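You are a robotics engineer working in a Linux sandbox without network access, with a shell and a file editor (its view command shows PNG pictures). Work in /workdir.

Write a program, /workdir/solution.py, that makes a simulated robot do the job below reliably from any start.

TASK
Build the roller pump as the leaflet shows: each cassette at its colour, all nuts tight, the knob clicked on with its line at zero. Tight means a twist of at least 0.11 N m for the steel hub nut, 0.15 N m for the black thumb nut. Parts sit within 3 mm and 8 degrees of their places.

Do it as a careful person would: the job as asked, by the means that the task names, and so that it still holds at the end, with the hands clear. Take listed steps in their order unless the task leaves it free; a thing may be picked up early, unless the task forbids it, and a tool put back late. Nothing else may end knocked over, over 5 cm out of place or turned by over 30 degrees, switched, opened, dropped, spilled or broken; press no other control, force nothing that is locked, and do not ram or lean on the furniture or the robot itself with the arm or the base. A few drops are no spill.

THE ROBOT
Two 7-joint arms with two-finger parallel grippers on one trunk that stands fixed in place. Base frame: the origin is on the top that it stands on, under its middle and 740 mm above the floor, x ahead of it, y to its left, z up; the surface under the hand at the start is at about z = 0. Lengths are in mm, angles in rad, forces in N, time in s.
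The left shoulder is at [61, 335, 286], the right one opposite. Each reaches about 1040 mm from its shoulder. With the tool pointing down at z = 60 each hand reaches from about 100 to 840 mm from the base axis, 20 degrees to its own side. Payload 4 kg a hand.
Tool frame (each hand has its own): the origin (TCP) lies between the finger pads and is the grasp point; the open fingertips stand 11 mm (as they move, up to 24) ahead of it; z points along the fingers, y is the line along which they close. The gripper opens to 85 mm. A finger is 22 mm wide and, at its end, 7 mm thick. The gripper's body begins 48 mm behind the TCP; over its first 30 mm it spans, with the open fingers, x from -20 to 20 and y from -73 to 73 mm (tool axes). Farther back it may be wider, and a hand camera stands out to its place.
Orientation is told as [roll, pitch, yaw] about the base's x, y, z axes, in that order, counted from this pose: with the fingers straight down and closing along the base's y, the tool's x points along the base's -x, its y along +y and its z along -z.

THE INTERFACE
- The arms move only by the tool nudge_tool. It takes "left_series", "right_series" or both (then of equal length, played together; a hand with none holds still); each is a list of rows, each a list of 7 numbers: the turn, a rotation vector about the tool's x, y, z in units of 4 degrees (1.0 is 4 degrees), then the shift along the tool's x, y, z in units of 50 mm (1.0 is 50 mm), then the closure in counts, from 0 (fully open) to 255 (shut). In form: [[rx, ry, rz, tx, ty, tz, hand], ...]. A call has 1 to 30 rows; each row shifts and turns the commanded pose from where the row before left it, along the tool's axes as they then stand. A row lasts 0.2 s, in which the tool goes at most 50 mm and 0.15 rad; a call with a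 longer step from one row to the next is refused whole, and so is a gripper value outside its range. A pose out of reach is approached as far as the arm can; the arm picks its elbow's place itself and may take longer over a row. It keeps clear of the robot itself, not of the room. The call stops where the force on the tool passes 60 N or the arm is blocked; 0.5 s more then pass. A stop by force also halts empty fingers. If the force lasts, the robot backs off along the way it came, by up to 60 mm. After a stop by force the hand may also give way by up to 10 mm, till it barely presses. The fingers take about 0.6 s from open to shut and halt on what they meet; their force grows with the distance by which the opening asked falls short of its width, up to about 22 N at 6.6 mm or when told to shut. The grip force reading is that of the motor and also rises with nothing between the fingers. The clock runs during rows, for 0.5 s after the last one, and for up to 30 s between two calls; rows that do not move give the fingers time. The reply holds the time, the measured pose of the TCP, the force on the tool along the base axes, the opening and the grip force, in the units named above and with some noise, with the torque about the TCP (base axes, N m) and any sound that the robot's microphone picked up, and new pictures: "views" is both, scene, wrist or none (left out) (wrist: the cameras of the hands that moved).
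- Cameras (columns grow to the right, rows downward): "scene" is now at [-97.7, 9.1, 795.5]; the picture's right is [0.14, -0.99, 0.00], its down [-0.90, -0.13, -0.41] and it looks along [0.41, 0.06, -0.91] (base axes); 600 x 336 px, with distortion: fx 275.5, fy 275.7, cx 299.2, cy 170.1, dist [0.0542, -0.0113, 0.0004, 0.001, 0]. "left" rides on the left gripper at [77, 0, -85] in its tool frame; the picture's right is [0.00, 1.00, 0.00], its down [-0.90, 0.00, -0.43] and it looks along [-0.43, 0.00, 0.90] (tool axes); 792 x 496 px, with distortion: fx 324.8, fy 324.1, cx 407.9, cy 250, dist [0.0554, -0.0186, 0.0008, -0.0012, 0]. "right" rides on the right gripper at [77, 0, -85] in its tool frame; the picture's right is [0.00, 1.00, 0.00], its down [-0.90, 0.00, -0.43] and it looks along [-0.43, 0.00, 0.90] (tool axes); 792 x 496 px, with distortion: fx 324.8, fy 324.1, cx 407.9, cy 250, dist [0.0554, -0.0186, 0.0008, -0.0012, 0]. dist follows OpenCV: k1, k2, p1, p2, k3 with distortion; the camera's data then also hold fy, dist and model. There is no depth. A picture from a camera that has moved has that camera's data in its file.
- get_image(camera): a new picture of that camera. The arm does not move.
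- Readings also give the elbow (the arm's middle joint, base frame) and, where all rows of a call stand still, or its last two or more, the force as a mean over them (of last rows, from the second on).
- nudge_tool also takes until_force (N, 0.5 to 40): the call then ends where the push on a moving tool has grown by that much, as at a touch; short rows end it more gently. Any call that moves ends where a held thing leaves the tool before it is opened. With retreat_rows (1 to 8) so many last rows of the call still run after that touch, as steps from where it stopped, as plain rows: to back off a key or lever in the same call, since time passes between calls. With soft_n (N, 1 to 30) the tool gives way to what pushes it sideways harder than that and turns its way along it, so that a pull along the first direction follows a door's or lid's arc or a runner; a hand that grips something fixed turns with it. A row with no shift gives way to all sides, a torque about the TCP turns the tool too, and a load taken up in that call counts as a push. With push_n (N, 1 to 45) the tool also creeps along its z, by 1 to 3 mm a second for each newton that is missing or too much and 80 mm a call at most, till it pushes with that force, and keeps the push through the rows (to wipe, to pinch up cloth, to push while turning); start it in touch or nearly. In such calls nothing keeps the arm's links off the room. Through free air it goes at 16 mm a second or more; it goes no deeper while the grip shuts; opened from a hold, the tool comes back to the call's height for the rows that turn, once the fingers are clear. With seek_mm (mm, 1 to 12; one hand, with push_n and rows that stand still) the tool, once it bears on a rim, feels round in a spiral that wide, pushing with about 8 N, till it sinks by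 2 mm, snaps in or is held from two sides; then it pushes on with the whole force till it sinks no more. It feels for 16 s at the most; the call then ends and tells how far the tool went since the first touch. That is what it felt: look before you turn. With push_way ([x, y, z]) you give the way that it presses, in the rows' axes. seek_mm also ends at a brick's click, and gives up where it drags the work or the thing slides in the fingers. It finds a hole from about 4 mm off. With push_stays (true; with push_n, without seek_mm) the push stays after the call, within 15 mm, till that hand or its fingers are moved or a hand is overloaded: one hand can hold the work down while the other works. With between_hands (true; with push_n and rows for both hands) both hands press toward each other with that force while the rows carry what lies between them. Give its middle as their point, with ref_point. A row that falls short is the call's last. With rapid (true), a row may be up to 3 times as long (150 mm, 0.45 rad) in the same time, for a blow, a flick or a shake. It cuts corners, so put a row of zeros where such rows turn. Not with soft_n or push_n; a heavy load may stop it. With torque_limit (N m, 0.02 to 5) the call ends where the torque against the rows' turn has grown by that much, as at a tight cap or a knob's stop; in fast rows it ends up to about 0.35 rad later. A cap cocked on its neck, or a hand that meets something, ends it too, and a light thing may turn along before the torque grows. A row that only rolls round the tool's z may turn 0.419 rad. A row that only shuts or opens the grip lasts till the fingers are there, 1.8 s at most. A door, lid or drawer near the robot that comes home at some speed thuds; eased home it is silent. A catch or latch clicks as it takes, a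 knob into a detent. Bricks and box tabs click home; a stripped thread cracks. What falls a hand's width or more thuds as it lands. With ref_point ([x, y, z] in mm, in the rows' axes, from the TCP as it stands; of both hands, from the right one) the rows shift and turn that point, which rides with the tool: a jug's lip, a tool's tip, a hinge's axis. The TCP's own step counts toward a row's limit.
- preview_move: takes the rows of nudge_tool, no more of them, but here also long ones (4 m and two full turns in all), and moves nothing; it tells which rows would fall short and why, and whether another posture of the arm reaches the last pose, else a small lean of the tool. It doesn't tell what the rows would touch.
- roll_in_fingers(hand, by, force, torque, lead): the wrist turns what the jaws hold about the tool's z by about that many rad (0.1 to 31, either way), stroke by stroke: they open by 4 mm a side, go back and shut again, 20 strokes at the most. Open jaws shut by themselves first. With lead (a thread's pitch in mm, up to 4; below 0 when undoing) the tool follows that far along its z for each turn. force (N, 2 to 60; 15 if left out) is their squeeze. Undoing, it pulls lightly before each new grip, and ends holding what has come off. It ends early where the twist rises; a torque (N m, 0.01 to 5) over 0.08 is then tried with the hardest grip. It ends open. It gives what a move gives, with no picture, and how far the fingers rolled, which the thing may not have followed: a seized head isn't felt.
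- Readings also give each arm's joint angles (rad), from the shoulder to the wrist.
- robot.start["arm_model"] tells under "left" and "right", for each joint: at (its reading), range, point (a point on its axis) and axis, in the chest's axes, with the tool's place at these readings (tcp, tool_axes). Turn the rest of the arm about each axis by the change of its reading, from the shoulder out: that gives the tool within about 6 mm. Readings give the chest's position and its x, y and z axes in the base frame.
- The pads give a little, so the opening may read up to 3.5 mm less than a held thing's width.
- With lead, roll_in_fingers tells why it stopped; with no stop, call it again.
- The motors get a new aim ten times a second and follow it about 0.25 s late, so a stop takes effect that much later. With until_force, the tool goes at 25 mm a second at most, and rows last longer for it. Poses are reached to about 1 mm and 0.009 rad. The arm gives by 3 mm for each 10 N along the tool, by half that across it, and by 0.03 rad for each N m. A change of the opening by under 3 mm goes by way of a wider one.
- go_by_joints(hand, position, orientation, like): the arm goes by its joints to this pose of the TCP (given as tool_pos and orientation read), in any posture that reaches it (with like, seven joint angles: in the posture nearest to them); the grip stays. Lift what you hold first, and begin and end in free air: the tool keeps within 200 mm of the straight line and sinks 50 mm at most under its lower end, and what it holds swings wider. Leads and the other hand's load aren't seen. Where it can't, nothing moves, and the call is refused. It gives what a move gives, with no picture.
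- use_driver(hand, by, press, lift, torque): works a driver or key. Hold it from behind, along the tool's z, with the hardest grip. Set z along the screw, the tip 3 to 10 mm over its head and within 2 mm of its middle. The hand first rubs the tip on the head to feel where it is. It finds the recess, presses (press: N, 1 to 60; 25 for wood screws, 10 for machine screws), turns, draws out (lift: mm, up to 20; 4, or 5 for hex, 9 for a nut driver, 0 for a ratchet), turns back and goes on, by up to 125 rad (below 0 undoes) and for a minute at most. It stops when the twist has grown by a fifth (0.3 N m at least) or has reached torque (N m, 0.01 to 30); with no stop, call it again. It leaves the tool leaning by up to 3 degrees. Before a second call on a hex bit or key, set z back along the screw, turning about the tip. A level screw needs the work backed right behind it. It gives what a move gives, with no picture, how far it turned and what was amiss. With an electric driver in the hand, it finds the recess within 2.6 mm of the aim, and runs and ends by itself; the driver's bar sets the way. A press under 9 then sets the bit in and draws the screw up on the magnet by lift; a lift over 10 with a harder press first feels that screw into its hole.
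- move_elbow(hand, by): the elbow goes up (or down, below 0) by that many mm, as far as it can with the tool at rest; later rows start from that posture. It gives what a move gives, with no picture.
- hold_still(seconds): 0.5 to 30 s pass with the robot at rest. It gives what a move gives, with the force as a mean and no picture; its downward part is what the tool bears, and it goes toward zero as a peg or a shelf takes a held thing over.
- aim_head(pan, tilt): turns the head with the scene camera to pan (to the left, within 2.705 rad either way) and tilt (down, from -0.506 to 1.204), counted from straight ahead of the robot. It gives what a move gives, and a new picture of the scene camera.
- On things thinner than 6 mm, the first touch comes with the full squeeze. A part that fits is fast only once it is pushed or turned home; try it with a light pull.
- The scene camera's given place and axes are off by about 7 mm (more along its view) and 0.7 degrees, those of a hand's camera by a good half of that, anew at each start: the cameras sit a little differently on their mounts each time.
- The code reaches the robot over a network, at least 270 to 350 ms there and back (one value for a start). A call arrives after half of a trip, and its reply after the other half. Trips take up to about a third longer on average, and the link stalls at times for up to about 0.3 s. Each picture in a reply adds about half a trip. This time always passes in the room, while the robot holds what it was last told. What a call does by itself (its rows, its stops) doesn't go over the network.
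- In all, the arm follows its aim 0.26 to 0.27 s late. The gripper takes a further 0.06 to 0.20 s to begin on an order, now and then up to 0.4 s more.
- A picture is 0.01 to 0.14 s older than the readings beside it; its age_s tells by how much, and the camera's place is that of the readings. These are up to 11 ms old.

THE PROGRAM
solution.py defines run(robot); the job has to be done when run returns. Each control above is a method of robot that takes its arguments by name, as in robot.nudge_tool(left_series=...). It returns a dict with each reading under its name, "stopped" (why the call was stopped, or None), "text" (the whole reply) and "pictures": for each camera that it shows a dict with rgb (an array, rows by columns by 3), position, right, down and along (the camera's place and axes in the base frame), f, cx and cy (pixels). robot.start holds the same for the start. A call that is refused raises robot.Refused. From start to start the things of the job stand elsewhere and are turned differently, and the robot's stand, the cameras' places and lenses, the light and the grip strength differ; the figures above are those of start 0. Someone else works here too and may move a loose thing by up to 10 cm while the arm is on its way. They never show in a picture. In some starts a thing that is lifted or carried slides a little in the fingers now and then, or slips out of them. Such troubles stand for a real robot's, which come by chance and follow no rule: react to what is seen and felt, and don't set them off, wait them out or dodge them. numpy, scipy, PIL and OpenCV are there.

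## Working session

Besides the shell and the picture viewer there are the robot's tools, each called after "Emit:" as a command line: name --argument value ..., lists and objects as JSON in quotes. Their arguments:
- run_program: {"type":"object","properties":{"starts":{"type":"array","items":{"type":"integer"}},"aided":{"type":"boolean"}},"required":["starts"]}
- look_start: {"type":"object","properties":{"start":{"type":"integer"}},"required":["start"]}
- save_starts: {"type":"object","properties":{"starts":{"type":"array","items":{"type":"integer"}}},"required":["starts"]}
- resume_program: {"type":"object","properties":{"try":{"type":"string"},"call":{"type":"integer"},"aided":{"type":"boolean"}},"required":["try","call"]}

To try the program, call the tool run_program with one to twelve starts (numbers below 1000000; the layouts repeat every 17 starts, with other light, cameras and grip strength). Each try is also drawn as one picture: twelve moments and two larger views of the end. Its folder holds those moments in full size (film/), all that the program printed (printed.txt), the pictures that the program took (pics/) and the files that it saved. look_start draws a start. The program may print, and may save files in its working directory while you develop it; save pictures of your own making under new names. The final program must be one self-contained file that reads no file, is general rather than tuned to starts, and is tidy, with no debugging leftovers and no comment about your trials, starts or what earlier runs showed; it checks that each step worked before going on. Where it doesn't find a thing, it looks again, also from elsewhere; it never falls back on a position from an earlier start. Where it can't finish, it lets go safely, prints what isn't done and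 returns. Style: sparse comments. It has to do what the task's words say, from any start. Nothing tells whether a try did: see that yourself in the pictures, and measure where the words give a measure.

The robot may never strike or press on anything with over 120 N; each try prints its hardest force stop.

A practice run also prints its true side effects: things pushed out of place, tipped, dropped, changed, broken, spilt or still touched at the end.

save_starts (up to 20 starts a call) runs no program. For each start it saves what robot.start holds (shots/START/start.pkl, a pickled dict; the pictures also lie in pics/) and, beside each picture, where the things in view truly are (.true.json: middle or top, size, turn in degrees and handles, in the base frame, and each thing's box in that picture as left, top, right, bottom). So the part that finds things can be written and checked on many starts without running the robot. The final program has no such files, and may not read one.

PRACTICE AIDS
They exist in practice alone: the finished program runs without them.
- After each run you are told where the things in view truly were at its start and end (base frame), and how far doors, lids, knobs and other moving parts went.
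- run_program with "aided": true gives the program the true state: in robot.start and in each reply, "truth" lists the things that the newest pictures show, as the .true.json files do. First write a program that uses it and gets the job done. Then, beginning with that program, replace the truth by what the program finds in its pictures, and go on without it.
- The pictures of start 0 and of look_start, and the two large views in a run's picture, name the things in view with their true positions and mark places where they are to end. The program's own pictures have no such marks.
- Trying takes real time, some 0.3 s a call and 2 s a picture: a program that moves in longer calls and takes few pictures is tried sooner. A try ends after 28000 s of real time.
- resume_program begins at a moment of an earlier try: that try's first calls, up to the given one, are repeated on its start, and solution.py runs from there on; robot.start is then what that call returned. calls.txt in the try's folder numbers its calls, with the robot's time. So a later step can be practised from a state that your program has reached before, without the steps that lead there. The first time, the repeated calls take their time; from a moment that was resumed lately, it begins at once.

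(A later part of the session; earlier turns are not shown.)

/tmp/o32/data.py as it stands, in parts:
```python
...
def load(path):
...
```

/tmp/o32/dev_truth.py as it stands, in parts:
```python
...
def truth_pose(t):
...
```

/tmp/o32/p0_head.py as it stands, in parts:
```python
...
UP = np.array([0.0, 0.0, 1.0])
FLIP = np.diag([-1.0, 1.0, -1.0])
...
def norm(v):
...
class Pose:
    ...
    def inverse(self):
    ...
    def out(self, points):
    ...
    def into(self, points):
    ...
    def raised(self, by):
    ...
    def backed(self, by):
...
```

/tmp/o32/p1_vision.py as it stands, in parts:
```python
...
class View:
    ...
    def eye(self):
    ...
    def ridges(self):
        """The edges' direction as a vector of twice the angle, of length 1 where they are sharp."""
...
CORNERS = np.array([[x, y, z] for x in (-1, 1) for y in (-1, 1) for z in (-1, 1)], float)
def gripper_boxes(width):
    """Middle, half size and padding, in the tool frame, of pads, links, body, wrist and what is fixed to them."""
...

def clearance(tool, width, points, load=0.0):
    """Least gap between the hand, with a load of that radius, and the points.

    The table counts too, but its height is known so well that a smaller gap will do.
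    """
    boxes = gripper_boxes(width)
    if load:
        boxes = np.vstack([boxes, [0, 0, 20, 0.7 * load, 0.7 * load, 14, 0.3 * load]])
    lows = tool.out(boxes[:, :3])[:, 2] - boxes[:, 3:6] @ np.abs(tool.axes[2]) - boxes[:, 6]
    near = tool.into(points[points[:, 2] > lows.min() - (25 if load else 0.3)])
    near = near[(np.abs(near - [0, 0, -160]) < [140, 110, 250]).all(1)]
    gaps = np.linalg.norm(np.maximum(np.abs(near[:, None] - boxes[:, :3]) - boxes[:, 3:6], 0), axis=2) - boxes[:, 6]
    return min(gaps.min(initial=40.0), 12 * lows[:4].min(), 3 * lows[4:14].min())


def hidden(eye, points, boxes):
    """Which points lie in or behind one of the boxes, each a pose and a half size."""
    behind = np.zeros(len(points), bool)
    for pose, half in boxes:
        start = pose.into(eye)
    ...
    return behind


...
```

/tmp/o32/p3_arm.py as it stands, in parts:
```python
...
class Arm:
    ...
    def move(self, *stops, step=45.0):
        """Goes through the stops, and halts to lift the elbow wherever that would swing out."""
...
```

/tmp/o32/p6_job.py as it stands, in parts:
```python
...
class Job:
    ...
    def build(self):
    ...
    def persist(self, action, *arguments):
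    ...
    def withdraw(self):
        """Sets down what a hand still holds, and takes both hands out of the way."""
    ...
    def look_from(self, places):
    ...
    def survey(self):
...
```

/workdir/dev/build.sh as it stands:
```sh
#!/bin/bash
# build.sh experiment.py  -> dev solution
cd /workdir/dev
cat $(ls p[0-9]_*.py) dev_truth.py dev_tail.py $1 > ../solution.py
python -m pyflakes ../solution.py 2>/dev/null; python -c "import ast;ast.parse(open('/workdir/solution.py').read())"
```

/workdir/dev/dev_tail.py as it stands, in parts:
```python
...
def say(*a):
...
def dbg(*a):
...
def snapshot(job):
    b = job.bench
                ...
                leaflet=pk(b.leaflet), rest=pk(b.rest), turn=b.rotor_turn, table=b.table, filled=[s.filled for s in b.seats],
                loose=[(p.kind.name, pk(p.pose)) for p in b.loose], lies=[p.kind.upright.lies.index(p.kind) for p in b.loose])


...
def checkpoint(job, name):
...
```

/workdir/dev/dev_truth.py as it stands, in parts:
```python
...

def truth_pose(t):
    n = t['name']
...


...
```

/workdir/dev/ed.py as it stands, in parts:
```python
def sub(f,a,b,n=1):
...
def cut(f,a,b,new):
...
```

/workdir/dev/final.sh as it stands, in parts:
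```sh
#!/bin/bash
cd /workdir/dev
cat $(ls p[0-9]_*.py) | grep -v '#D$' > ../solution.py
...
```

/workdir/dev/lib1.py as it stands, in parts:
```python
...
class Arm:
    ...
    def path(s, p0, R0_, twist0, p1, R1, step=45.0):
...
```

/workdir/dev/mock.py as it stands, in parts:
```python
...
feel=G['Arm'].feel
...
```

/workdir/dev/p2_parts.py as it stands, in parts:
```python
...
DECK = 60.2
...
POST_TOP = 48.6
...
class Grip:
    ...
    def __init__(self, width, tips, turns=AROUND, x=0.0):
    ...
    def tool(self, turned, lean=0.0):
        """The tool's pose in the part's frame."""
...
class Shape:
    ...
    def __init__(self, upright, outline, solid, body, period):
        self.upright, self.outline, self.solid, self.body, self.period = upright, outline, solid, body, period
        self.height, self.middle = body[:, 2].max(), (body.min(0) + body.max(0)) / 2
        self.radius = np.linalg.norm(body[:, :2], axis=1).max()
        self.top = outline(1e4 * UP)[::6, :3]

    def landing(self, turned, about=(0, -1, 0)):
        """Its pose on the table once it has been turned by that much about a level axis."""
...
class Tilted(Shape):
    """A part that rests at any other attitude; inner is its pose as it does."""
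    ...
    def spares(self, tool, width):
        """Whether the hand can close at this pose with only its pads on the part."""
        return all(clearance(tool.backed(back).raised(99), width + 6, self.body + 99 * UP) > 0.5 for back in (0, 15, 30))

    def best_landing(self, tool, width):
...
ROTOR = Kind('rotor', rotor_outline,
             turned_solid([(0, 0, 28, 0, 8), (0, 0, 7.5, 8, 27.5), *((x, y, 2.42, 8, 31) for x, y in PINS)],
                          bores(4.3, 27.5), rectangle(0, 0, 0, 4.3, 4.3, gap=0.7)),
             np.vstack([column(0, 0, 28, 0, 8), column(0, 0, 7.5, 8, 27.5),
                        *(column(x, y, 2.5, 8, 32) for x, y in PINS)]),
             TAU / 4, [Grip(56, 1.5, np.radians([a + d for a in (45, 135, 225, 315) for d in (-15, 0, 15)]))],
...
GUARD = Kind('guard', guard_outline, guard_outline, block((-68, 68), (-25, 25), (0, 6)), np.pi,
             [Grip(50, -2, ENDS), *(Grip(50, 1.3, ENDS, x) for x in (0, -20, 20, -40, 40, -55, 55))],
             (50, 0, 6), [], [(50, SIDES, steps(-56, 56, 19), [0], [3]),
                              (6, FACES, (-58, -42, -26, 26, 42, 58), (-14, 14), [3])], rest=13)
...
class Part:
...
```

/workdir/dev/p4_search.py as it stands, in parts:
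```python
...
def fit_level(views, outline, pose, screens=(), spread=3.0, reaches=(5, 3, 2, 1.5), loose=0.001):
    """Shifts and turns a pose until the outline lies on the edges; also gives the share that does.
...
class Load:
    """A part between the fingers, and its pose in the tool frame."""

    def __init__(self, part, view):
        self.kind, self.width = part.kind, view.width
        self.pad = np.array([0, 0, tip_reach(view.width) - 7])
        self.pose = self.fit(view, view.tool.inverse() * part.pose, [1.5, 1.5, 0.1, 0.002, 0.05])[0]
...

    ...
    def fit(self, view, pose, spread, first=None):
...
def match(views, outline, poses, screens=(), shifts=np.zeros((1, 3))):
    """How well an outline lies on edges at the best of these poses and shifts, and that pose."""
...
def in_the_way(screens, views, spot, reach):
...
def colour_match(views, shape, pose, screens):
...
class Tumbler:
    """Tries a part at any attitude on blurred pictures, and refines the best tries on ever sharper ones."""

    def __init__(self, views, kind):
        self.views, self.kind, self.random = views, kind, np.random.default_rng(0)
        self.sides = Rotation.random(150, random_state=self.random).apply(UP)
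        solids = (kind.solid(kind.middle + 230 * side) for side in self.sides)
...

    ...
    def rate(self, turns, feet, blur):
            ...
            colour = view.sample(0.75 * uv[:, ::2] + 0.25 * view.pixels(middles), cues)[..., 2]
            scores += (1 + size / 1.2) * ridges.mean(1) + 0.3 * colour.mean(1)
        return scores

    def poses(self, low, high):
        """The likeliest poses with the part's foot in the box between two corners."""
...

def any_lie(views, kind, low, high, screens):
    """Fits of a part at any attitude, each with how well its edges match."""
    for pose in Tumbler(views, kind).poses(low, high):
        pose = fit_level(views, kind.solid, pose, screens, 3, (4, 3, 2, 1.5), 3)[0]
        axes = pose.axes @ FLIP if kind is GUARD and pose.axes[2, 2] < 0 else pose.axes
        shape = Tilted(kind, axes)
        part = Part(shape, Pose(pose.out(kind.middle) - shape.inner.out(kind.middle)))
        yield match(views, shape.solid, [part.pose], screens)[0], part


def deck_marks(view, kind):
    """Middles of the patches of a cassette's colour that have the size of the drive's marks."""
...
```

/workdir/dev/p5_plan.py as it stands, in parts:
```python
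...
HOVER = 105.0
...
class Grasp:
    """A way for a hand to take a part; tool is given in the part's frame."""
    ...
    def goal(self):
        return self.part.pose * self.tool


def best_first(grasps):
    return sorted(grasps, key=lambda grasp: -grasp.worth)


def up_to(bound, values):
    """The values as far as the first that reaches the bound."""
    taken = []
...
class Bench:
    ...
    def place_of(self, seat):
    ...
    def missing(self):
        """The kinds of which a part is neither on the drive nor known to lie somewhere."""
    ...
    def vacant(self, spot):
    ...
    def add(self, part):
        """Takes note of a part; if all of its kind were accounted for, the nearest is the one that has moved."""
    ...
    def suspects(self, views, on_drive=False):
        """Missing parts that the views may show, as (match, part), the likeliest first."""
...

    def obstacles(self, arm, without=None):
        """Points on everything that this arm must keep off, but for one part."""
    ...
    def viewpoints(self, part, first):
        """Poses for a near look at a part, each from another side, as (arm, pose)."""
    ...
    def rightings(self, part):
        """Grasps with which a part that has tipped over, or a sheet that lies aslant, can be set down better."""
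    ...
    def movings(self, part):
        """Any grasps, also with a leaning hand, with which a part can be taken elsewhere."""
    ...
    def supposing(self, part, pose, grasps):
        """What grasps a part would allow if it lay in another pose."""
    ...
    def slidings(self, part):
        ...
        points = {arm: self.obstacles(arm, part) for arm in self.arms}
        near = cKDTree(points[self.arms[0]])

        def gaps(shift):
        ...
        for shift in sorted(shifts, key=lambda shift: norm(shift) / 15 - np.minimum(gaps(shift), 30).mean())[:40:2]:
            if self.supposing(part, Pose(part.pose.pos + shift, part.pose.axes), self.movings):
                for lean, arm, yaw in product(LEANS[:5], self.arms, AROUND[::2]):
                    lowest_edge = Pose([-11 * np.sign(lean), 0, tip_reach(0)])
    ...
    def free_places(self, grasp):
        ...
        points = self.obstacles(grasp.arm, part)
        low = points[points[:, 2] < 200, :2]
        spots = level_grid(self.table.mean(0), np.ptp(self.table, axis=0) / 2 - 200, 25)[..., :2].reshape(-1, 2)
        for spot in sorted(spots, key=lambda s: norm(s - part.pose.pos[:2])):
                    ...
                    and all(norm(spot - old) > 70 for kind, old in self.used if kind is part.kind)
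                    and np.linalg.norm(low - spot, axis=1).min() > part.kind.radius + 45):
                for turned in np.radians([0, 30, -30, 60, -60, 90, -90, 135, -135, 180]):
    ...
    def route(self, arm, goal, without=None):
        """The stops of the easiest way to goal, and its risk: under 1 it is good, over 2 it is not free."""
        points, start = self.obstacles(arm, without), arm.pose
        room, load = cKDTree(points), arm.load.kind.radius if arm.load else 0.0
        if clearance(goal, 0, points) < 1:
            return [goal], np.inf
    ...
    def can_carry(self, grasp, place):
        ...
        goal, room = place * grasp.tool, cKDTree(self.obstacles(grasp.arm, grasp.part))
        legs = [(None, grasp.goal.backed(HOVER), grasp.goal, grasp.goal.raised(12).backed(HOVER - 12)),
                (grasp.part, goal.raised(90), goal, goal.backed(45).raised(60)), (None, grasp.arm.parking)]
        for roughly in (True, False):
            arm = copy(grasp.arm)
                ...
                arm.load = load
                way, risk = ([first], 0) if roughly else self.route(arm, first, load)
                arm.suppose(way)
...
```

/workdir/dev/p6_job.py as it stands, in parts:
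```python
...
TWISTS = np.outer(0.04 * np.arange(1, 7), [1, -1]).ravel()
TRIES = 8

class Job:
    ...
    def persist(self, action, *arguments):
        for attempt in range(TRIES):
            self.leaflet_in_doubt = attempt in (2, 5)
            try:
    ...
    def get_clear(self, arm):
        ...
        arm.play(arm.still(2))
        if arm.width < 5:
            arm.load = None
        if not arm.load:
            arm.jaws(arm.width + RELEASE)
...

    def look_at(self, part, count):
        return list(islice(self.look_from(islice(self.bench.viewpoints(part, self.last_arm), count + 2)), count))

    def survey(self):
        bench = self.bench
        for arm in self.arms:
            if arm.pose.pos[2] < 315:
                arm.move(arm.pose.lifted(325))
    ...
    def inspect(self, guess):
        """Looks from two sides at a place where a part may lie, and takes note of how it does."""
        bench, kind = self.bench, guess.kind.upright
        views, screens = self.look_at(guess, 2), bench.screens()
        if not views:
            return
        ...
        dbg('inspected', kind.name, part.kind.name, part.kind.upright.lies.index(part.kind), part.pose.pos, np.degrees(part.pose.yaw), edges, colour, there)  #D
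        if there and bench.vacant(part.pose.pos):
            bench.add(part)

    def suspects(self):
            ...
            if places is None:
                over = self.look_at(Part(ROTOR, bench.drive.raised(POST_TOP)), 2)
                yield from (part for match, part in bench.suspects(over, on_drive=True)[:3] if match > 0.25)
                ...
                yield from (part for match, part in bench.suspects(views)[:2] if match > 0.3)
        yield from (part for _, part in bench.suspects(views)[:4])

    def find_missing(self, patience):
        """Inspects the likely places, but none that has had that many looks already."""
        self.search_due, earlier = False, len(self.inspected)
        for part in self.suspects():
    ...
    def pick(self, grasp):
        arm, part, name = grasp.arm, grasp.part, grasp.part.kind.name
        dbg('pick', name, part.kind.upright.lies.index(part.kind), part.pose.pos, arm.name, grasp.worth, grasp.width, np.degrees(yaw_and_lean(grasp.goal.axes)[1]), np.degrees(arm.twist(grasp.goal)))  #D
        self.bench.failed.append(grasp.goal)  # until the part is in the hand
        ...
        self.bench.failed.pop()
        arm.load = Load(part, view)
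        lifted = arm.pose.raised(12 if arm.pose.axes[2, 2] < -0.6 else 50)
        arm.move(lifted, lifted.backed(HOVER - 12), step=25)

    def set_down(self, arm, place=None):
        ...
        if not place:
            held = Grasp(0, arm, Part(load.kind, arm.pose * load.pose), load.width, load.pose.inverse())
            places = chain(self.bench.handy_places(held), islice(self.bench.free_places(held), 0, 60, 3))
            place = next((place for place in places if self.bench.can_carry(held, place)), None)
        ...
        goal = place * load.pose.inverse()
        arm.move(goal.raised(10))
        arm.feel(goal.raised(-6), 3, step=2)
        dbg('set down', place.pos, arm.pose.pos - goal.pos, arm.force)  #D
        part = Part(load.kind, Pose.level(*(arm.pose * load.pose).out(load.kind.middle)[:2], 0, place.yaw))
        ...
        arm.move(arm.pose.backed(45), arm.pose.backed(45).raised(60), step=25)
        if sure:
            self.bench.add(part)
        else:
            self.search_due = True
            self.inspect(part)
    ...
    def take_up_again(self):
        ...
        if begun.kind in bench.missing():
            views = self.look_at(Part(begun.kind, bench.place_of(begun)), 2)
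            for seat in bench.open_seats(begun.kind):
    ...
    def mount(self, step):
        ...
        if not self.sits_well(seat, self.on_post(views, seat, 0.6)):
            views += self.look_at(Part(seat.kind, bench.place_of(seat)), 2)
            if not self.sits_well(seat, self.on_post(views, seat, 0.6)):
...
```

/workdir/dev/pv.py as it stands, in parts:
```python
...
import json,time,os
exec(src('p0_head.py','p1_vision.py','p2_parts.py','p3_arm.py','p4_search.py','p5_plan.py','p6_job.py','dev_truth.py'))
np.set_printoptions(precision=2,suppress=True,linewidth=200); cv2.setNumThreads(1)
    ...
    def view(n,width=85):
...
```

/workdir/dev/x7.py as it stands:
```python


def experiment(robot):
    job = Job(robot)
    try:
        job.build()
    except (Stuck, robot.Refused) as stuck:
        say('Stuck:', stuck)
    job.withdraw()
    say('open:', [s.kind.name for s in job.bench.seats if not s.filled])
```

```bash
cd /workdir/dev; cat > /tmp/edit2.py <<'EOF'
import sys; sys.path.insert(0,'/workdir/dev')
from ed import *

cut('p1_vision.py', 'def clearance(tool, width, points, load=0.0):', 'def hidden(eye', '''def clearance(tool, width, points, load=None):
    """Least gap between the hand, with a load whose pose is given in the tool frame, and the points.

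    The table counts too, but its height is known so well that a smaller gap will do.
    """
    boxes = gripper_boxes(width)
    if load:
        body = load.pose.out(load.kind.middle + CORNERS * load.kind.half)
        boxes = np.vstack([boxes, [*body.mean(0), *np.ptp(body, axis=0) / 2, 3]])
    middles, halves, paddings = boxes[:, :3], boxes[:, 3:6], boxes[:, 6]
    lows, reach = tool.out(middles)[:, 2] - halves @ np.abs(tool.axes[2]) - paddings, halves + paddings[:, None] + 35
    near = tool.into(points[points[:, 2] > lows.min() - (25 if load else 0.3)])
    near = near[((near > (middles - reach).min(0)) & (near < (middles + reach).max(0))).all(1)]
    gaps = np.linalg.norm(np.maximum(np.abs(near[:, None] - middles) - halves, 0), axis=2) - paddings
    return min(gaps.min(initial=35.0), 12 * lows[:4].min(), 3 * lows[4:].min())


''')
sub('p2_parts.py', '''        self.height, self.middle = body[:, 2].max(), (body.min(0) + body.max(0)) / 2
''', '''        self.height, self.middle, self.half = body[:, 2].max(), (body.min(0) + body.max(0)) / 2, np.ptp(body, axis=0) / 2
''')
sub('p2_parts.py', '''        self.height, self.middle, self.half = body[:, 2].max(), (body.min(0) + body.max(0)) / 2, np.ptp(body, axis=0) / 2
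        self.radius = np.linalg.norm(body[:, :2], axis=1).max()
''', '''        self.middle, self.half = (body.min(0) + body.max(0)) / 2, np.ptp(body, axis=0) / 2
        self.height, self.radius = body[:, 2].max(), np.linalg.norm(body[:, :2], axis=1).max()
''')
sub('p2_parts.py', '''        return all(clearance(tool.backed(back).raised(99), width + 6, self.body + 99 * UP) > 0.5 for back in (0, 15, 30))
''', '''        aloft = self.body + 100 * UP
        return all(clearance(tool.backed(back).raised(100), width + 6, aloft) > 0.5 for back in (0, 15, 30))
''')

sub('p4_search.py', '''    def __init__(self, part, view):
        self.kind, self.width = part.kind, view.width
''', '''    def __init__(self, part, view, landing):
        self.kind, self.width, self.landing = part.kind, view.width, landing
''')
sub('p4_search.py', '''    def __init__(self, views, kind):
        self.views, self.kind, self.random = views, kind, np.random.default_rng(0)
''', '''    def __init__(self, views, kind, screens):
        self.views, self.kind, self.screens, self.random = views, kind, screens, np.random.default_rng(0)
''')
sub('p4_search.py', '''            scores += (1 + size / 1.2) * ridges.mean(1) + 0.3 * colour.mean(1)
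''', '''            shown = ~hidden(view.eye.pos, places, self.screens)
            scores += shown * ((1 + size / 1.2) * ridges.mean(1) + 0.3 * colour.mean(1))
''')
cut('p4_search.py', 'def any_lie(', 'def deck_marks', '''def any_lie(views, kind, low, high, screens):
    """Fits of a part at any attitude, with its foot in the box between two corners."""
    screens = in_the_way(screens, views, (low + high) / 2, (high - low) / 2 + kind.radius)
    for pose in Tumbler(views, kind, screens).poses(low, high):
        pose = fit_level(views, kind.solid, pose, screens, 3, (4, 3, 2, 1.5), 3)[0]
        shape = Tilted(kind, pose.axes @ FLIP if kind is GUARD and pose.axes[2, 2] < 0 else pose.axes)
        yield Part(shape, Pose(pose.out(kind.middle) - shape.inner.out(kind.middle)))


''')

sub('p5_plan.py', '''        return self.part.pose * self.tool

''', '''        return self.part.pose * self.tool

    def way_out(self, pose):
        """The stops by which the part is lifted once it is gripped at a pose."""
        free = pose.axes[2, 2] < -0.6 and self.part.kind.grips
        lifted = pose.raised(12 if free else 50)
        return lifted, lifted.backed(HOVER - 12)

''')
sub('p5_plan.py', '''        legs = [(None, grasp.goal.backed(HOVER), grasp.goal, grasp.goal.raised(12).backed(HOVER - 12)),
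                (grasp.part, goal.raised(90), goal, goal.backed(45).raised(60)), (None, grasp.arm.parking)]
''', '''        held = Part(grasp.part.kind, grasp.tool.inverse())
        legs = [(None, grasp.goal.backed(HOVER), grasp.goal, *grasp.way_out(grasp.goal)),
                (held, goal.raised(90), goal, goal.backed(45).raised(60)), (None, grasp.arm.parking)]
''')
sub('p5_plan.py', '''self.route(arm, first, load)''', '''self.route(arm, first, load and grasp.part)''')
sub('p5_plan.py', '''        room, load = cKDTree(points), arm.load.kind.radius if arm.load else 0.0
''', '''        room, load = cKDTree(points), arm.load
''')
sub('p5_plan.py', '''        low = points[points[:, 2] < 200, :2]
''', '''        low, radius = points[points[:, 2] < 200, :2], np.linalg.norm(landing.out(part.kind.body)[:, :2], axis=1).max()
''')
sub('p5_plan.py', '''axis=1).min() > part.kind.radius + 45):''', '''axis=1).min() > radius + 45):''')
sub('p5_plan.py', '''            if self.supposing(part, Pose(part.pose.pos + shift, part.pose.axes), self.movings):
''', '''            if self.supposing(part, Pose(part.pose.pos + shift, part.pose.axes), grasps):
''')
sub('p5_plan.py', '''        near = cKDTree(points[self.arms[0]])
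''', '''        near, grasps = cKDTree(points[self.arms[0]]), self.movings if part.kind.grips else self.rightings
''')
sub('p5_plan.py', '''    def obstacles(self, arm, without=None):''', '''    def odd_lies(self, views, kind, spot):
        """Fits of a part at any attitude near a spot, on the table or on other things."""
        points, reach = self.obstacles(self.arms[0]), 15 + kind.radius / 2
        near = points[np.linalg.norm(points[:, :2] - spot[:2], axis=1) < reach + kind.radius]
        ceiling, support = min(near[:, 2].max(initial=0), DECK + POST_TOP + 10), cKDTree(points)
        for part in any_lie(views, kind, np.r_[spot[:2] - reach, 0], np.r_[spot[:2] + reach, ceiling], self.screens()):
            supported = abs(part.pose.pos[2]) < 4 or part.pose.pos[2] > 0 and support.query(part.points)[0].min() < 8
            if supported and (kind is GUARD or colour_match(views, part.kind, part.pose, []) > 0.03):
                yield part

    def obstacles(self, arm, without=None):''')

sub('p6_job.py', '''        if arm.width < 5:
            arm.load = None
''', '''        if arm.load and arm.width < min(5, arm.load.width / 2):
            arm.load = None
''')
sub('p6_job.py', 'TRIES = 8', 'TRIES = 12')
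sub('p6_job.py', 'attempt in (2, 5)', 'attempt % 3 == 2')
sub('p6_job.py', '''    def look_at(self, part, count):
        return list(islice(self.look_from(islice(self.bench.viewpoints(part, self.last_arm), count + 2)), count))
''', '''    def looks_at(self, part):
        return self.look_from(islice(self.bench.viewpoints(part, self.last_arm), 5))

    def look_at(self, part):
        return list(islice(self.looks_at(part), 2))
''')
sub('p6_job.py', 'self.look_at(Part(ROTOR, bench.drive.raised(POST_TOP)), 2)', 'self.look_at(Part(ROTOR, bench.drive.raised(POST_TOP)))')
sub('p6_job.py', 'self.look_at(Part(begun.kind, bench.place_of(begun)), 2)', 'self.look_at(Part(begun.kind, bench.place_of(begun)))')
sub('p6_job.py', 'self.look_at(Part(seat.kind, bench.place_of(seat)), 2)', 'self.look_at(Part(seat.kind, bench.place_of(seat)))')
sub('p6_job.py', '''        """Looks from two sides at a place where a part may lie, and takes note of how it does."""
        bench, kind = self.bench, guess.kind.upright
        views, screens = self.look_at(guess, 2), bench.screens()
''', '''        """Looks from several sides at a place where a part may lie, and takes note of how it does."""
        bench, kind, looks = self.bench, guess.kind.upright, self.looks_at(guess)
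        views, screens = list(islice(looks, 2)), bench.screens()
''')
sub('p6_job.py', '''        if there and bench.vacant(part.pose.pos):
            bench.add(part)
''', '''        found = [part] if there and bench.vacant(part.pose.pos) else []
        if not found or edges < (0.65 if kind.radius > 20 else 0.45):
            views += islice(looks, 1)
            found += (odd for odd in bench.odd_lies(views, kind, spot) if kind.radius > 20 or bench.vacant(odd.pose.pos))
            worth = [match(views, fit.kind.solid, [fit.pose])[0] for fit in found]
            dbg('  odd', len(views), np.array(worth), [(f.pose.pos.round(), f.kind.inner.axes[2]) for f in found if f.kind.grips == []][:1])  #D
            worth = [w if fit is part else (w - 0.07) * (w > 0.42) for w, fit in zip(worth, found)]
            found = [found[np.argmax(worth)]] if max(worth, default=0) > 0 else []
            if found: dbg('  taken', found[0].pose.pos, found[0].kind.inner.axes[2], found[0] is not part)  #D
        if found:
            bench.add(found[0])
''')
sub('p6_job.py', '''        yield from (part for _, part in bench.suspects(views)[:4])
''', '''        yield from (part for _, part in bench.suspects(views)[:4])
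        for kind, x, y in product(bench.missing(), (-60, 25), (-45, 45)):
            if kind.radius > 20:
                yield Part(kind, bench.drive * Pose([x, y, 0]))
''')
sub('p6_job.py', '''        arm.load = Load(part, view)
        lifted = arm.pose.raised(12 if arm.pose.axes[2, 2] < -0.6 else 50)
        arm.move(lifted, lifted.backed(HOVER - 12), step=25)
''', '''        arm.load = Load(part, view, grasp.landing)
        arm.move(*grasp.way_out(arm.pose), step=25)
''')
sub('p6_job.py', '''            held = Grasp(0, arm, Part(load.kind, arm.pose * load.pose), load.width, load.pose.inverse())
''', '''            held = Grasp(0, arm, Part(load.kind, arm.pose * load.pose), load.width, load.pose.inverse(), load.landing)
''')
sub('p6_job.py', '''        arm.move(goal.raised(10))
        arm.feel(goal.raised(-6), 3, step=2)
''', '''        if sure:
            arm.move(goal.raised(10))
        arm.feel(goal.raised(-6), 3, step=2)
''')
sub('p6_job.py', '''        bench = self.bench
        for grasp in chain(bench.rightings(part)[:16], islice(bench.movings(part), 20)):
''', '''        bench, rightings = self.bench, self.bench.rightings(part)
        for grasp in rightings[:12] + rightings[12:60:4] + bench.movings(part)[:20]:
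''')
sub('p6_job.py', "part.kind.upright.lies.index(part.kind), part.pose.pos, arm.name", "lie_no(part.kind), part.pose.pos, arm.name")
sub('dev_tail.py', "lies=[p.kind.upright.lies.index(p.kind) for p in b.loose]", "lies=[lie_no(p.kind) for p in b.loose]")
sub('dev_truth.py', "def truth_pose(t):", "def lie_no(shape):\n    return shape.upright.lies.index(shape) if shape in shape.upright.lies else -1\n\n\ndef truth_pose(t):")
EOF
python /tmp/edit2.py; grep -n "clearance(" p*.py | grep -v "def clearance"; cat mock.py | head -80; grep -n "" ../runs/034_start235/calls.txt | sed -n '325,350p' | cut -c1-200;  grep -n "" ../runs/034_start229/calls.txt | sed -n '305,330p' | cut -c1-200
```

```text
p2_parts.py:225:        return all(clearance(tool.backed(back).raised(100), width + 6, aloft) > 0.5 for back in (0, 15, 30))
p2_parts.py:238:            if clearance((landing * tool).raised(4), width + 13, NOTHING) > 10:
p2_parts.py:284:                if (all(clearance(pose, self.width, NOTHING) > 10 for pose in (self.landing(by) * tool, tool))
p5_plan.py:187:                if arm.spare_reach(tool) > 10 and roll < 2.4 and clearance(tool, 85, points) > 25:
p5_plan.py:206:            margins.append(clearance(tool.backed(back), opening, points) - 2)
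p5_plan.py:330:        if clearance(goal, 0, points) < 1:
p5_plan.py:332:        ends = [(pose.pos, clearance(pose, arm.width, points, load) - 3) for pose in (start, goal)]
p5_plan.py:337:            return max(0, 2 * (need - clearance(pose, arm.width, points, load)) / max(1, need - 4),
p6_job.py:54:            out = max(ways, key=lambda way: min(clearance(way(by), arm.width, points) for by in (20, 40, 60)))(60)
p6_job.py:228:                if arm.spare_reach(pose) > 0 and clearance(pose, 85, bench.obstacles(arm)) > 20]
"""Kinematic dry run of solution.py with blind fits."""
import sys,pickle,numpy as np,time
from data import *
G={}; exec(open('/workdir/solution.py').read(),G); globals().update({k:v for k,v in G.items() if k in('Pose','turn','FLIP','Rotation','tool_pose','norm','CAM_AXES','wrap','yaw_and_lean')})
from t_plan import layout
i=int(sys.argv[1]); T,S=layout(i); S=dict(S); S['truth']=T
class Robot:
    class Refused(Exception): pass
    start=S
    def __init__(s):
        s.P={h:tool_pose(S,h) for h in('left','right')}; s.w={h:85. for h in s.P}; s.t=0; s.q={h:np.array(S[h+'_joint angles']) for h in s.P}
        s.K={h:G['Linkage'](S['arm_model'][h],S['chest position']) for h in s.P}
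    def reply(s,pics=()):
        r=dict(stopped=None,text='',t=s.t,truth=T,pictures={})
        for h,P in s.P.items():
            r.update({h+'_tool_pos':P.pos.tolist(),h+'_orientation':Rotation.from_matrix(P.axes@FLIP).as_euler('xyz').tolist(),h+'_width':s.w[h],h+'_force':[0,0,0],h+'_wrist_torque':[0,0,0],h+'_joint angles':s.q[h].tolist(),h+'_elbow':[60,330*(1 if h=='left' else -1),700]})
        for h in pics:
            A=s.P[h].axes@CAM_AXES; r['pictures'][h]={**S['pictures'][h],'right':A[:,0],'down':A[:,1],'along':A[:,2]}
        return r
    def nudge_tool(s,views=None,**kw):
        hs=[]
        for h in s.P:
            rows=kw.get(h+'_series')
            if not rows: continue
            hs.append(h); assert len(rows)<=30
            for r in rows:
                v=np.radians(4)*np.array(r[:3]); d=50*np.array(r[3:6]); assert norm(d)<=50 and (norm(v)<=.15 or not any(r[:2]+r[3:6])),r
                s.P[h]=s.P[h]*Pose(d,turn(v)); s.t+=.2; s.w[h]=85-r[6]/3 if r[6]<255 else Robot.hold
                s.q[h]=s.K[h].follow(s.q[h],s.P[h])
                if (np.abs(s.q[h])>s.K[h].limits[:,1]).any(): print('LIMIT',h,s.q[h])
        s.t+=.85
        return s.reply(hs if views else ())
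    def roll_in_fingers(s,hand,**kw): s.w[hand]=32; return {**s.reply(),'stopped':'torque asked for'}
    def move_elbow(s,hand,by): s.q[hand]=s.K[hand].elbow_lifted(s.q[hand]); s.t+=2.6; Robot.lifts+=1; return s.reply()
    hold=lifts=0
G['fit_outline']=lambda V,o,p,start,sp,re,first=None:(np.array(start,float),1.0)
G['locate']=lambda V,k,g,sc,r:(g,1.0,1.0)
tb=G['Bench']([G['Arm'](Robot,'left'),G['Arm'](Robot,'right')]); G['fill_from_truth'](tb,T)
G['find_drive']=lambda V:tb.drive
G['find_table']=lambda V,s:np.array([[-70,tb.drive.pos[1]-700],tb.drive.pos[:2]+[430,700]])
G['find_leaflet']=lambda c:(tb.leaflet,True)
G['search']=lambda c,k,n:[p.pose for p in tb.loose if p.kind is k]
class C:
    def __init__(s,*a): pass
G['Chart']=C
pick=G['Job'].pick
def p2(self,g): Robot.hold=g.width; return pick(self,g)
G['Job'].pick=p2
feel=G['Arm'].feel
G['Arm'].feel=lambda s,g,f,step=4:feel(s,g.raised(6*(f==3)),f,step)
G['Job'].click_on=lambda *a:None
G['Job'].push_home=lambda s,a,g:(a.move(g),True)[1]
G['Job'].start_thread=lambda s,a,seat,g:(a.move(g.raised(6)),True)[1]
import os; os.chdir('/tmp'); t0=time.time(); G['LOG']=type('L',(list,),{'append':lambda s,x:None})(); G['pickle']=type('P',(),{'dump':staticmethod(lambda *a:None)}); G['run'](Robot()); print('cpu',time.time()-t0,'t',G['STATE']['t'],'lifts',Robot.lifts)
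325:325 916.2 s nudge_tool
326:326 924.3 s nudge_tool
327:327 925.3 s nudge_tool
328:328 929.8 s nudge_tool
329:329 930.9 s nudge_tool
330:330 936.4 s nudge_tool
331:331 937.5 s nudge_tool
332:332 942.0 s nudge_tool
333:333 943.1 s nudge_tool
334:334 947.8 s nudge_tool
335:335 948.9 s nudge_tool
336:336 954.1 s nudge_tool
337:337 956.0 s nudge_tool
338:338 960.3 s nudge_tool
339:339 961.4 s nudge_tool
340:340 967.0 s nudge_tool
341:341 970.8 s nudge_tool
342:342 971.9 s nudge_tool
343:343 980.1 s nudge_tool
344:344 981.2 s nudge_tool
345:345 986.0 s nudge_tool
346:346 987.1 s nudge_tool
347:347 992.4 s nudge_tool
348:348 994.3 s nudge_tool
349:349 1001.5 s nudge_tool
350:350 1002.6 s nudge_tool
305:305 780.8 s nudge_tool
306:306 781.9 s nudge_tool
307:307 784.5 s nudge_tool
308:308 785.5 s nudge_tool
309:309 788.0 s nudge_tool
310:310 789.0 s nudge_tool
311:311 791.5 s nudge_tool
312:312 792.5 s nudge_tool
313:313 796.0 s nudge_tool
314:314 797.1 s nudge_tool
315:315 802.5 s nudge_tool
316:316 804.4 s move_elbow
317:317 805.6 s nudge_tool
318:318 806.7 s nudge_tool
319:319 810.2 s nudge_tool
320:320 811.2 s nudge_tool
321:321 815.4 s nudge_tool
322:322 816.5 s nudge_tool
323:323 850.5 s nudge_tool
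324:324 851.5 s nudge_tool
325:325 855.6 s nudge_tool
326:326 856.6 s nudge_tool
327:327 865.2 s nudge_tool
328:328 866.2 s nudge_tool
329:329 873.0 s nudge_tool
330:330 874.1 s nudge_tool
```

```bash
cd /workdir/dev; export OMP_NUM_THREADS=1 OPENBLAS_NUM_THREADS=1; ./build.sh x7.py; python mock.py 9 | tail -3; tail -3 ../runs/034_start229/printed.txt ../runs/034_start235/printed.txt; tail -1 ../runs/034_start229/calls.txt ../runs/034_start235/calls.txt; cat > x15.py <<'EOF'


def experiment(robot):
    robot.start = {**robot.start, 'arm_model': pickle.load(open('/workdir/shots/11/start.pkl', 'rb'))['arm_model']}
    job = Job(robot)
    bench = job.bench
    stock = bench.take_stock

    def take_stock(views):
        for seat in bench.seats[:FILLED]: seat.filled = True
        stock(views)
    bench.take_stock = take_stock
    try:
        job.build()
    except Stuck as stuck:
        say('Stuck:', stuck)
    job.withdraw()
    say('open:', [s.kind.name for s in job.bench.seats if not s.filled])


FILLED = 9
EOF
./build.sh x15.py
```

```text
open: []
cpu 8.670105695724487 t 504.9999999999947 lifts 8tail: option used in invalid context -- 3
tail: option used in invalid context -- 1
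```

```bash
cd /workdir/runs; for r in 034_start229 034_start235; do tail -n 3 $r/printed.txt; tail -n 1 $r/calls.txt; done
```

```text
Trying again: the orange cassette does not lie as it seemed to
Cannot go on: too many tries
Not fitted, or not tight: orange cassette, guard, thumb nut, thumb nut, knob
432 1159.8 s move_elbow
Trying again: the right hand was stopped: stopped in row 24 (right hand): the held thing left the tool; the commanded pose is now the measured one
Cannot go on: no guard is to be found
Not fitted, or not tight: guard, thumb nut, thumb nut, knob
442 1359.9 s nudge_tool
```

Emit:
resume_program --try "034_start235" --call 442 --aided true

```text
start 235: the program ran to its end; ended at 2425 s after 445 calls; force stops 0; side effects: none; picture: runs/035_start235/film.png
truly, at the start (base frame, mm): pump rotor middle [126.0, 189.0, 16.0], turned 23.0 degrees; pump roller middle [220.0, 72.0, 9.0], turned 177.0 degrees; pump roller middle [209.0, 230.0, 9.0], turned -70.0 degrees; pump roller middle [193.0, 107.0, 9.0], turned -115.0 degrees; pump roller middle [366.0, 150.0, 9.0], turned -30.0 degrees; rotor plate middle [370.0, 69.0, 7.0], turned -31.0 degrees; blue hose cassette middle [271.0, -251.0, 18.0], turned 86.0 degrees; orange hose cassette middle [170.0, -387.0, 18.0], turned 99.0 degrees; pump guard middle [375.0, -281.0, 16.0], turned -80.0 degrees; steel hub nut middle [478.0, 202.0, 7.0], turned 129.0 degrees; black thumb nut middle [398.0, -394.0, 7.0], turned -145.0 degrees; black thumb nut middle [470.0, -394.0, 7.0], turned 6.0 degrees; speed knob middle [360.0, 231.0, 9.0], turned 119.0 degrees; pump drive middle [323.0, -100.0, 54.0], turned -90.0 degrees; leaflet middle [550.0, -141.0, 133.0], turned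 -89.0 degrees; guard rest middle [375.0, -281.0, 7.0], turned -80.0 degrees
truly, at the end (base frame, mm): pump rotor middle [340.0, -100.0, 77.0], turned -2.0 degrees; pump roller middle [361.0, -101.0, 79.0], turned -122.0 degrees; pump roller middle [339.0, -121.0, 79.0], turned 124.0 degrees; pump roller middle [340.0, -80.0, 79.0], turned -93.0 degrees; rotor plate middle [340.0, -100.0, 96.0], turned -91.0 degrees; blue hose cassette middle [341.0, -63.0, 78.0], turned 91.0 degrees; orange hose cassette middle [340.0, -137.0, 78.0], turned -90.0 degrees; pump guard middle [295.0, -148.0, 81.0], turned 100.0 degrees; steel hub nut middle [340.0, -100.0, 110.0], turned -168.0 degrees; black thumb nut middle [398.0, -394.0, 7.0], turned -145.0 degrees; black thumb nut middle [470.0, -394.0, 7.0], turned 6.0 degrees; speed knob middle [360.0, 231.0, 9.0], turned 119.0 degrees; leaflet middle [550.0, -141.0, 133.0], turned -89.0 degrees; guard rest middle [375.0, -281.0, 7.0], turned -80.0 degrees
Stuck: too many tries
open: ['rotor', 'roller', 'roller', 'roller', 'roller', 'plate', 'hub nut', 'blue cassette', 'orange cassette', 'guard', 'thumb nut', 'thumb nut', 'knob']
```

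```bash
cd /workdir/runs/035_start235; ls | head; head -c 2500 dbg.txt; echo; tail -n 5 dbg.txt; cd /workdir; md5sum solution.py dev/final_v2.py
```

```text
calls.txt
dbg.txt
film
film.png
log.pkl
pics
printed.txt
solution.py
   <8 move_elbow> left hand out of reach, approached as far as the arm can: row 1
[16 1401] leaflet score 0.84
[16 1401] leaflet edges 0.62 [ 1. -2.  0.]
   <23 move_elbow> right hand out of reach, approached as far as the arm can: row 1
[32 1440] calibrated [-1.2  -4.    0.    2.6   1.38 -5.14  0.    0.   -0.    3.27 -0.74 -5.82 -0.01 -0.    0.  ] 0.57
Trying again: the drive does not show where it was
[32 1440]   at left [364.1 -64.6 151.7] [-0.05 -0.25] 85.30 [-0.05 -0.03  0.09]
   <37 move_elbow> left hand out of reach, approached as far as the arm can: row 1
   <45 move_elbow> left hand out of reach, approached as far as the arm can: row 1
[53 1490] leaflet score 0.84
[53 1490] leaflet edges 0.62 [ 1. -2.  0.]
   <59 move_elbow> right hand out of reach, approached as far as the arm can: row 1
[68 1528] calibrated [-0.63 -3.97  0.    2.63  1.52 -5.06  0.   -0.   -0.    3.   -0.64 -5.89 -0.01 -0.    0.  ] 0.58
Trying again: the drive does not show where it was
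[68 1528]   at left [362.3 -64.1 152.2] [ 0.16 -0.26] 85.30 [-0.14  0.13  0.12]
   <80 move_elbow> left hand out of reach, approached as far as the arm can: row 1
   <90 move_elbow> right hand out of reach, approached as far as the arm can: row 1
[92 1583] leaflet score 0.83
[92 1583] leaflet edges 0.59 [ 0. -2.  0.]
   <99 move_elbow> right hand out of reach, approached as far as the arm can: row 1
[108 1625] calibrated [ 3.24 -2.77  0.    2.16  1.07 -5.1   0.    0.   -0.    3.14 -0.94 -6.03 -0.01  0.    0.  ] 0.57
Trying again: the drive does not show where it was
[108 1625]   at left [358.7 -65.6 152.4] [-0.25  0.05] 85.30 [-0.11 -0.16  0.04]
   <113 move_elbow> left hand out of reach, approached as far as the arm can: row 1
   <121 move_elbow> left hand out of reach, approached as far as the arm can: row 1
[129 1671] leaflet score 0.84
[129 1671] leaflet edges 0.62 [ 1. -2.  0.]
   <133 move_elbow> right hand out of reach, approached as far as the arm can: row 1
   <138 move_elbow> right hand out of reach, approached as far as the arm can: row 1
[147 1712] calibrated [-0.81 -3.96 -0.    2.5   0.96 -4.7   0.    0.   -0.    3.24 -1.14 -5.92 -0.01  0.    0.  ] 0.59
Trying again: the drive does not show where it was
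[147 1712]   at left [362.8 -64.  152. ] [-0.23  0.17] 85.30 [0.05 0.1  0.04]
   <159 move_elbow> left hand out of reach, approached as far as the arm can: row 1
[167 1761] leaflet score 0.84
[167 1761] leaflet edges 0.62 [1. 3. 0.]
   <173 move_elbow> right hand out of reach, approach
[440 2415]   at left [361.8 -63.2 151.6] [-0.31 -0.13] 85.30 [-0.39  0.07  0.14]
Stuck: too many tries
   <445 move_elbow> left hand out of reach, approached as far as the arm can: row 1
open: ['rotor', 'roller', 'roller', 'roller', 'roller', 'plate', 'hub nut', 'blue cassette', 'orange cassette', 'guard', 'thumb nut', 'thumb nut', 'knob']
cpu 28.557900814
f677c1d4e6fb45c64ffa9acc6508c323  solution.py
dbcb7fb92ef08a4dc83b3e6acdc349e2  dev/final_v2.py
```

```bash
cd /workdir/dev; cat > x15.py <<'EOF'


def experiment(robot):
    robot.start = {**robot.start, 'arm_model': pickle.load(open('/workdir/shots/11/start.pkl', 'rb'))['arm_model']}
    job = Job(robot)
    bench = job.bench
    stock, calibrate = bench.take_stock, job.calibrate

    def lenient(far):
        global fit_outline
        real = fit_outline
        fit_outline = lambda *a: (lambda x, s: (x, s + 0.3))(*real(*a))
        try:
            return calibrate(far)
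        finally:
            fit_outline = real

    def take_stock(views):
        for seat in bench.seats[:FILLED]: seat.filled = True
        stock(views)
    bench.take_stock, job.calibrate = take_stock, lenient
    global TRIES
    TRIES = 4
    try:
        job.survey()
        checkpoint(job, 'surveyed')
        job.persist(job.mount, next(step for step in bench.steps if not all(s.filled for s in step)))
    except (Stuck, Trouble) as stuck:
        say('Stuck:', stuck)
    job.withdraw()
    say('open:', [s.kind.name for s in job.bench.seats if not s.filled])


FILLED = 9
EOF
./build.sh x15.py
```

```text
(no output)
```

Emit:
resume_program --try "034_start235" --call 442 --aided true

```text
start 235: the program ran to its end; ended at 1756 s after 113 calls; force stops 0; side effects: none; picture: runs/036_start235/film.png
truly, at the start (base frame, mm): pump rotor middle [126.0, 189.0, 16.0], turned 23.0 degrees; pump roller middle [220.0, 72.0, 9.0], turned 177.0 degrees; pump roller middle [209.0, 230.0, 9.0], turned -70.0 degrees; pump roller middle [193.0, 107.0, 9.0], turned -115.0 degrees; pump roller middle [366.0, 150.0, 9.0], turned -30.0 degrees; rotor plate middle [370.0, 69.0, 7.0], turned -31.0 degrees; blue hose cassette middle [271.0, -251.0, 18.0], turned 86.0 degrees; orange hose cassette middle [170.0, -387.0, 18.0], turned 99.0 degrees; pump guard middle [375.0, -281.0, 16.0], turned -80.0 degrees; steel hub nut middle [478.0, 202.0, 7.0], turned 129.0 degrees; black thumb nut middle [398.0, -394.0, 7.0], turned -145.0 degrees; black thumb nut middle [470.0, -394.0, 7.0], turned 6.0 degrees; speed knob middle [360.0, 231.0, 9.0], turned 119.0 degrees; pump drive middle [323.0, -100.0, 54.0], turned -90.0 degrees; leaflet middle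 [550.0, -141.0, 133.0], turned -89.0 degrees; guard rest middle [375.0, -281.0, 7.0], turned -80.0 degrees
truly, at the end (base frame, mm): pump rotor middle [340.0, -100.0, 77.0], turned -2.0 degrees; pump roller middle [361.0, -101.0, 79.0], turned -122.0 degrees; pump roller middle [339.0, -121.0, 79.0], turned 124.0 degrees; pump roller middle [318.0, -100.0, 79.0], turned 1.0 degrees; rotor plate middle [340.0, -100.0, 96.0], turned -91.0 degrees; blue hose cassette middle [341.0, -63.0, 78.0], turned 91.0 degrees; orange hose cassette middle [340.0, -137.0, 78.0], turned -90.0 degrees; pump guard middle [295.0, -148.0, 81.0], turned 100.0 degrees; steel hub nut middle [340.0, -100.0, 110.0], turned -168.0 degrees; black thumb nut middle [398.0, -394.0, 7.0], turned -145.0 degrees; black thumb nut middle [470.0, -394.0, 7.0], turned 6.0 degrees; speed knob middle [360.0, 231.0, 9.0], turned 119.0 degrees; leaflet middle [550.0, -141.0, 133.0], turned -89.0 degrees; guard rest middle [375.0, -281.0, 7.0], turned -80.0 degrees
Stuck: too many tries
open: ['guard', 'thumb nut', 'thumb nut', 'knob']
```

```bash
cd /workdir/runs/036_start235; grep -v "move_elbow" dbg.txt | cut -c1-260 | head -90
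```

```text
[16 1402] leaflet score 0.84
[16 1402] leaflet edges 0.62 [ 1. -2.  0.]
[31 1439] calibrated [-0.86 -3.97  0.    2.93  1.42 -4.51 -0.    0.   -0.    3.37 -1.08 -5.85 -0.01  0.    0.  ] 0.87
[31 1439] calibrated [-0.87 -3.97  0.    3.22  1.71 -4.07 -0.   -0.   -0.    3.62 -1.07 -5.7  -0.01  0.    0.  ] 0.98
[31 1439] leaflet score 0.83
[31 1439] leaflet edges 0.70 [-3.  3.  0.]
[33 1447] still missing ['guard']
[35 1455] still missing ['guard']
[37 1462] still missing ['guard']
[39 1470] still missing ['guard']
[43 1481] still missing ['guard']
[45 1490] still missing ['guard']
[47 1498] still missing ['guard']
[49 1506] still missing ['guard']
[51 1512] still missing ['guard']
[51 1512] CHECKPOINT surveyed
[55 1523] suspect guard [ 290.12 -204.51   17.71]
[59 1537]   upright 0.08 0.16
[59 1537] inspected guard guard 0 [ 314.57 -203.01   19.7 ] 169.46 0.10 0.16 False
[62 1550]   odd 3 [0.31 0.31 0.24 0.3  0.27 0.24 0.25 0.23 0.18 0.21 0.14 0.27] [(array([ 318., -185.,   -0.]), array([0.05, 0.99, 0.12]))]
[62 1550] suspect guard [  26.31 -321.85   19.7 ]
[62 1550] risk inf [ 1.    0.84 -0.32  1.24  0.27  1.1   1.79]
No look from there: no free way for the left hand
[68 1570] suspect guard [ 231.04 -168.55   25.01]
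[72 1586]   upright 0.04 0.17
[72 1586] inspected guard guard 0 [ 233.59 -157.26   11.  ] -1.91 0.08 0.17 False
[74 1593]   odd 3 [0.18 0.18 0.18 0.2  0.19 0.25 0.2  0.21 0.17 0.28 0.27] [(array([ 235., -117.,   -0.]), array([0.96, 0.09, 0.27]))]
[77 1605] suspect guard [ 742.07 -582.76   25.06]
[85 1626]   upright 0.27 0.84
[85 1626] inspected guard guard 0 [ 746.8  -560.46   13.63] 90.08 0.29 0.84 False
[85 1626]   odd 2 [0.53 0.55 0.54 0.53 0.54 0.55 0.43 0.55 0.53 0.44 0.41 0.44] [(array([ 763., -560.,    1.]), array([ 0.  , -0.94,  0.34]))]
[85 1626]   taken [ 763.14 -533.04    0.97] [-0.    0.94  0.33] True
Trying again: no hand can take the guard
[86 1632]   at right [ 684.2 -616.4  209.1] [ 10.02 -17.3 ] 85.00 [ 0.6 -0.4  0.6]
Trying again: no hand can take the guard
[88 1650]   at right [ 684.2 -616.3  208.6] [ 10.12 -17.25] 85.00 [0.02 0.18 0.07]
[107 1716] leaflet score 0.85
[107 1716] leaflet edges 0.68 [-3.  3.  0.]
Trying again: no hand can take the guard
[107 1716]   at right [243.3 -68.2 316.6] [0.23 0.12] 85.00 [ 0.11 -0.07 -0.09]
Trying again: no hand can take the guard
[109 1734]   at right [243.3 -68.2 316.6] [0.23 0.12] 85.00 [-0.01  0.06 -0.01]
Stuck: too many tries
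open: ['guard', 'thumb nut', 'thumb nut', 'knob']
cpu 118.708922767
```

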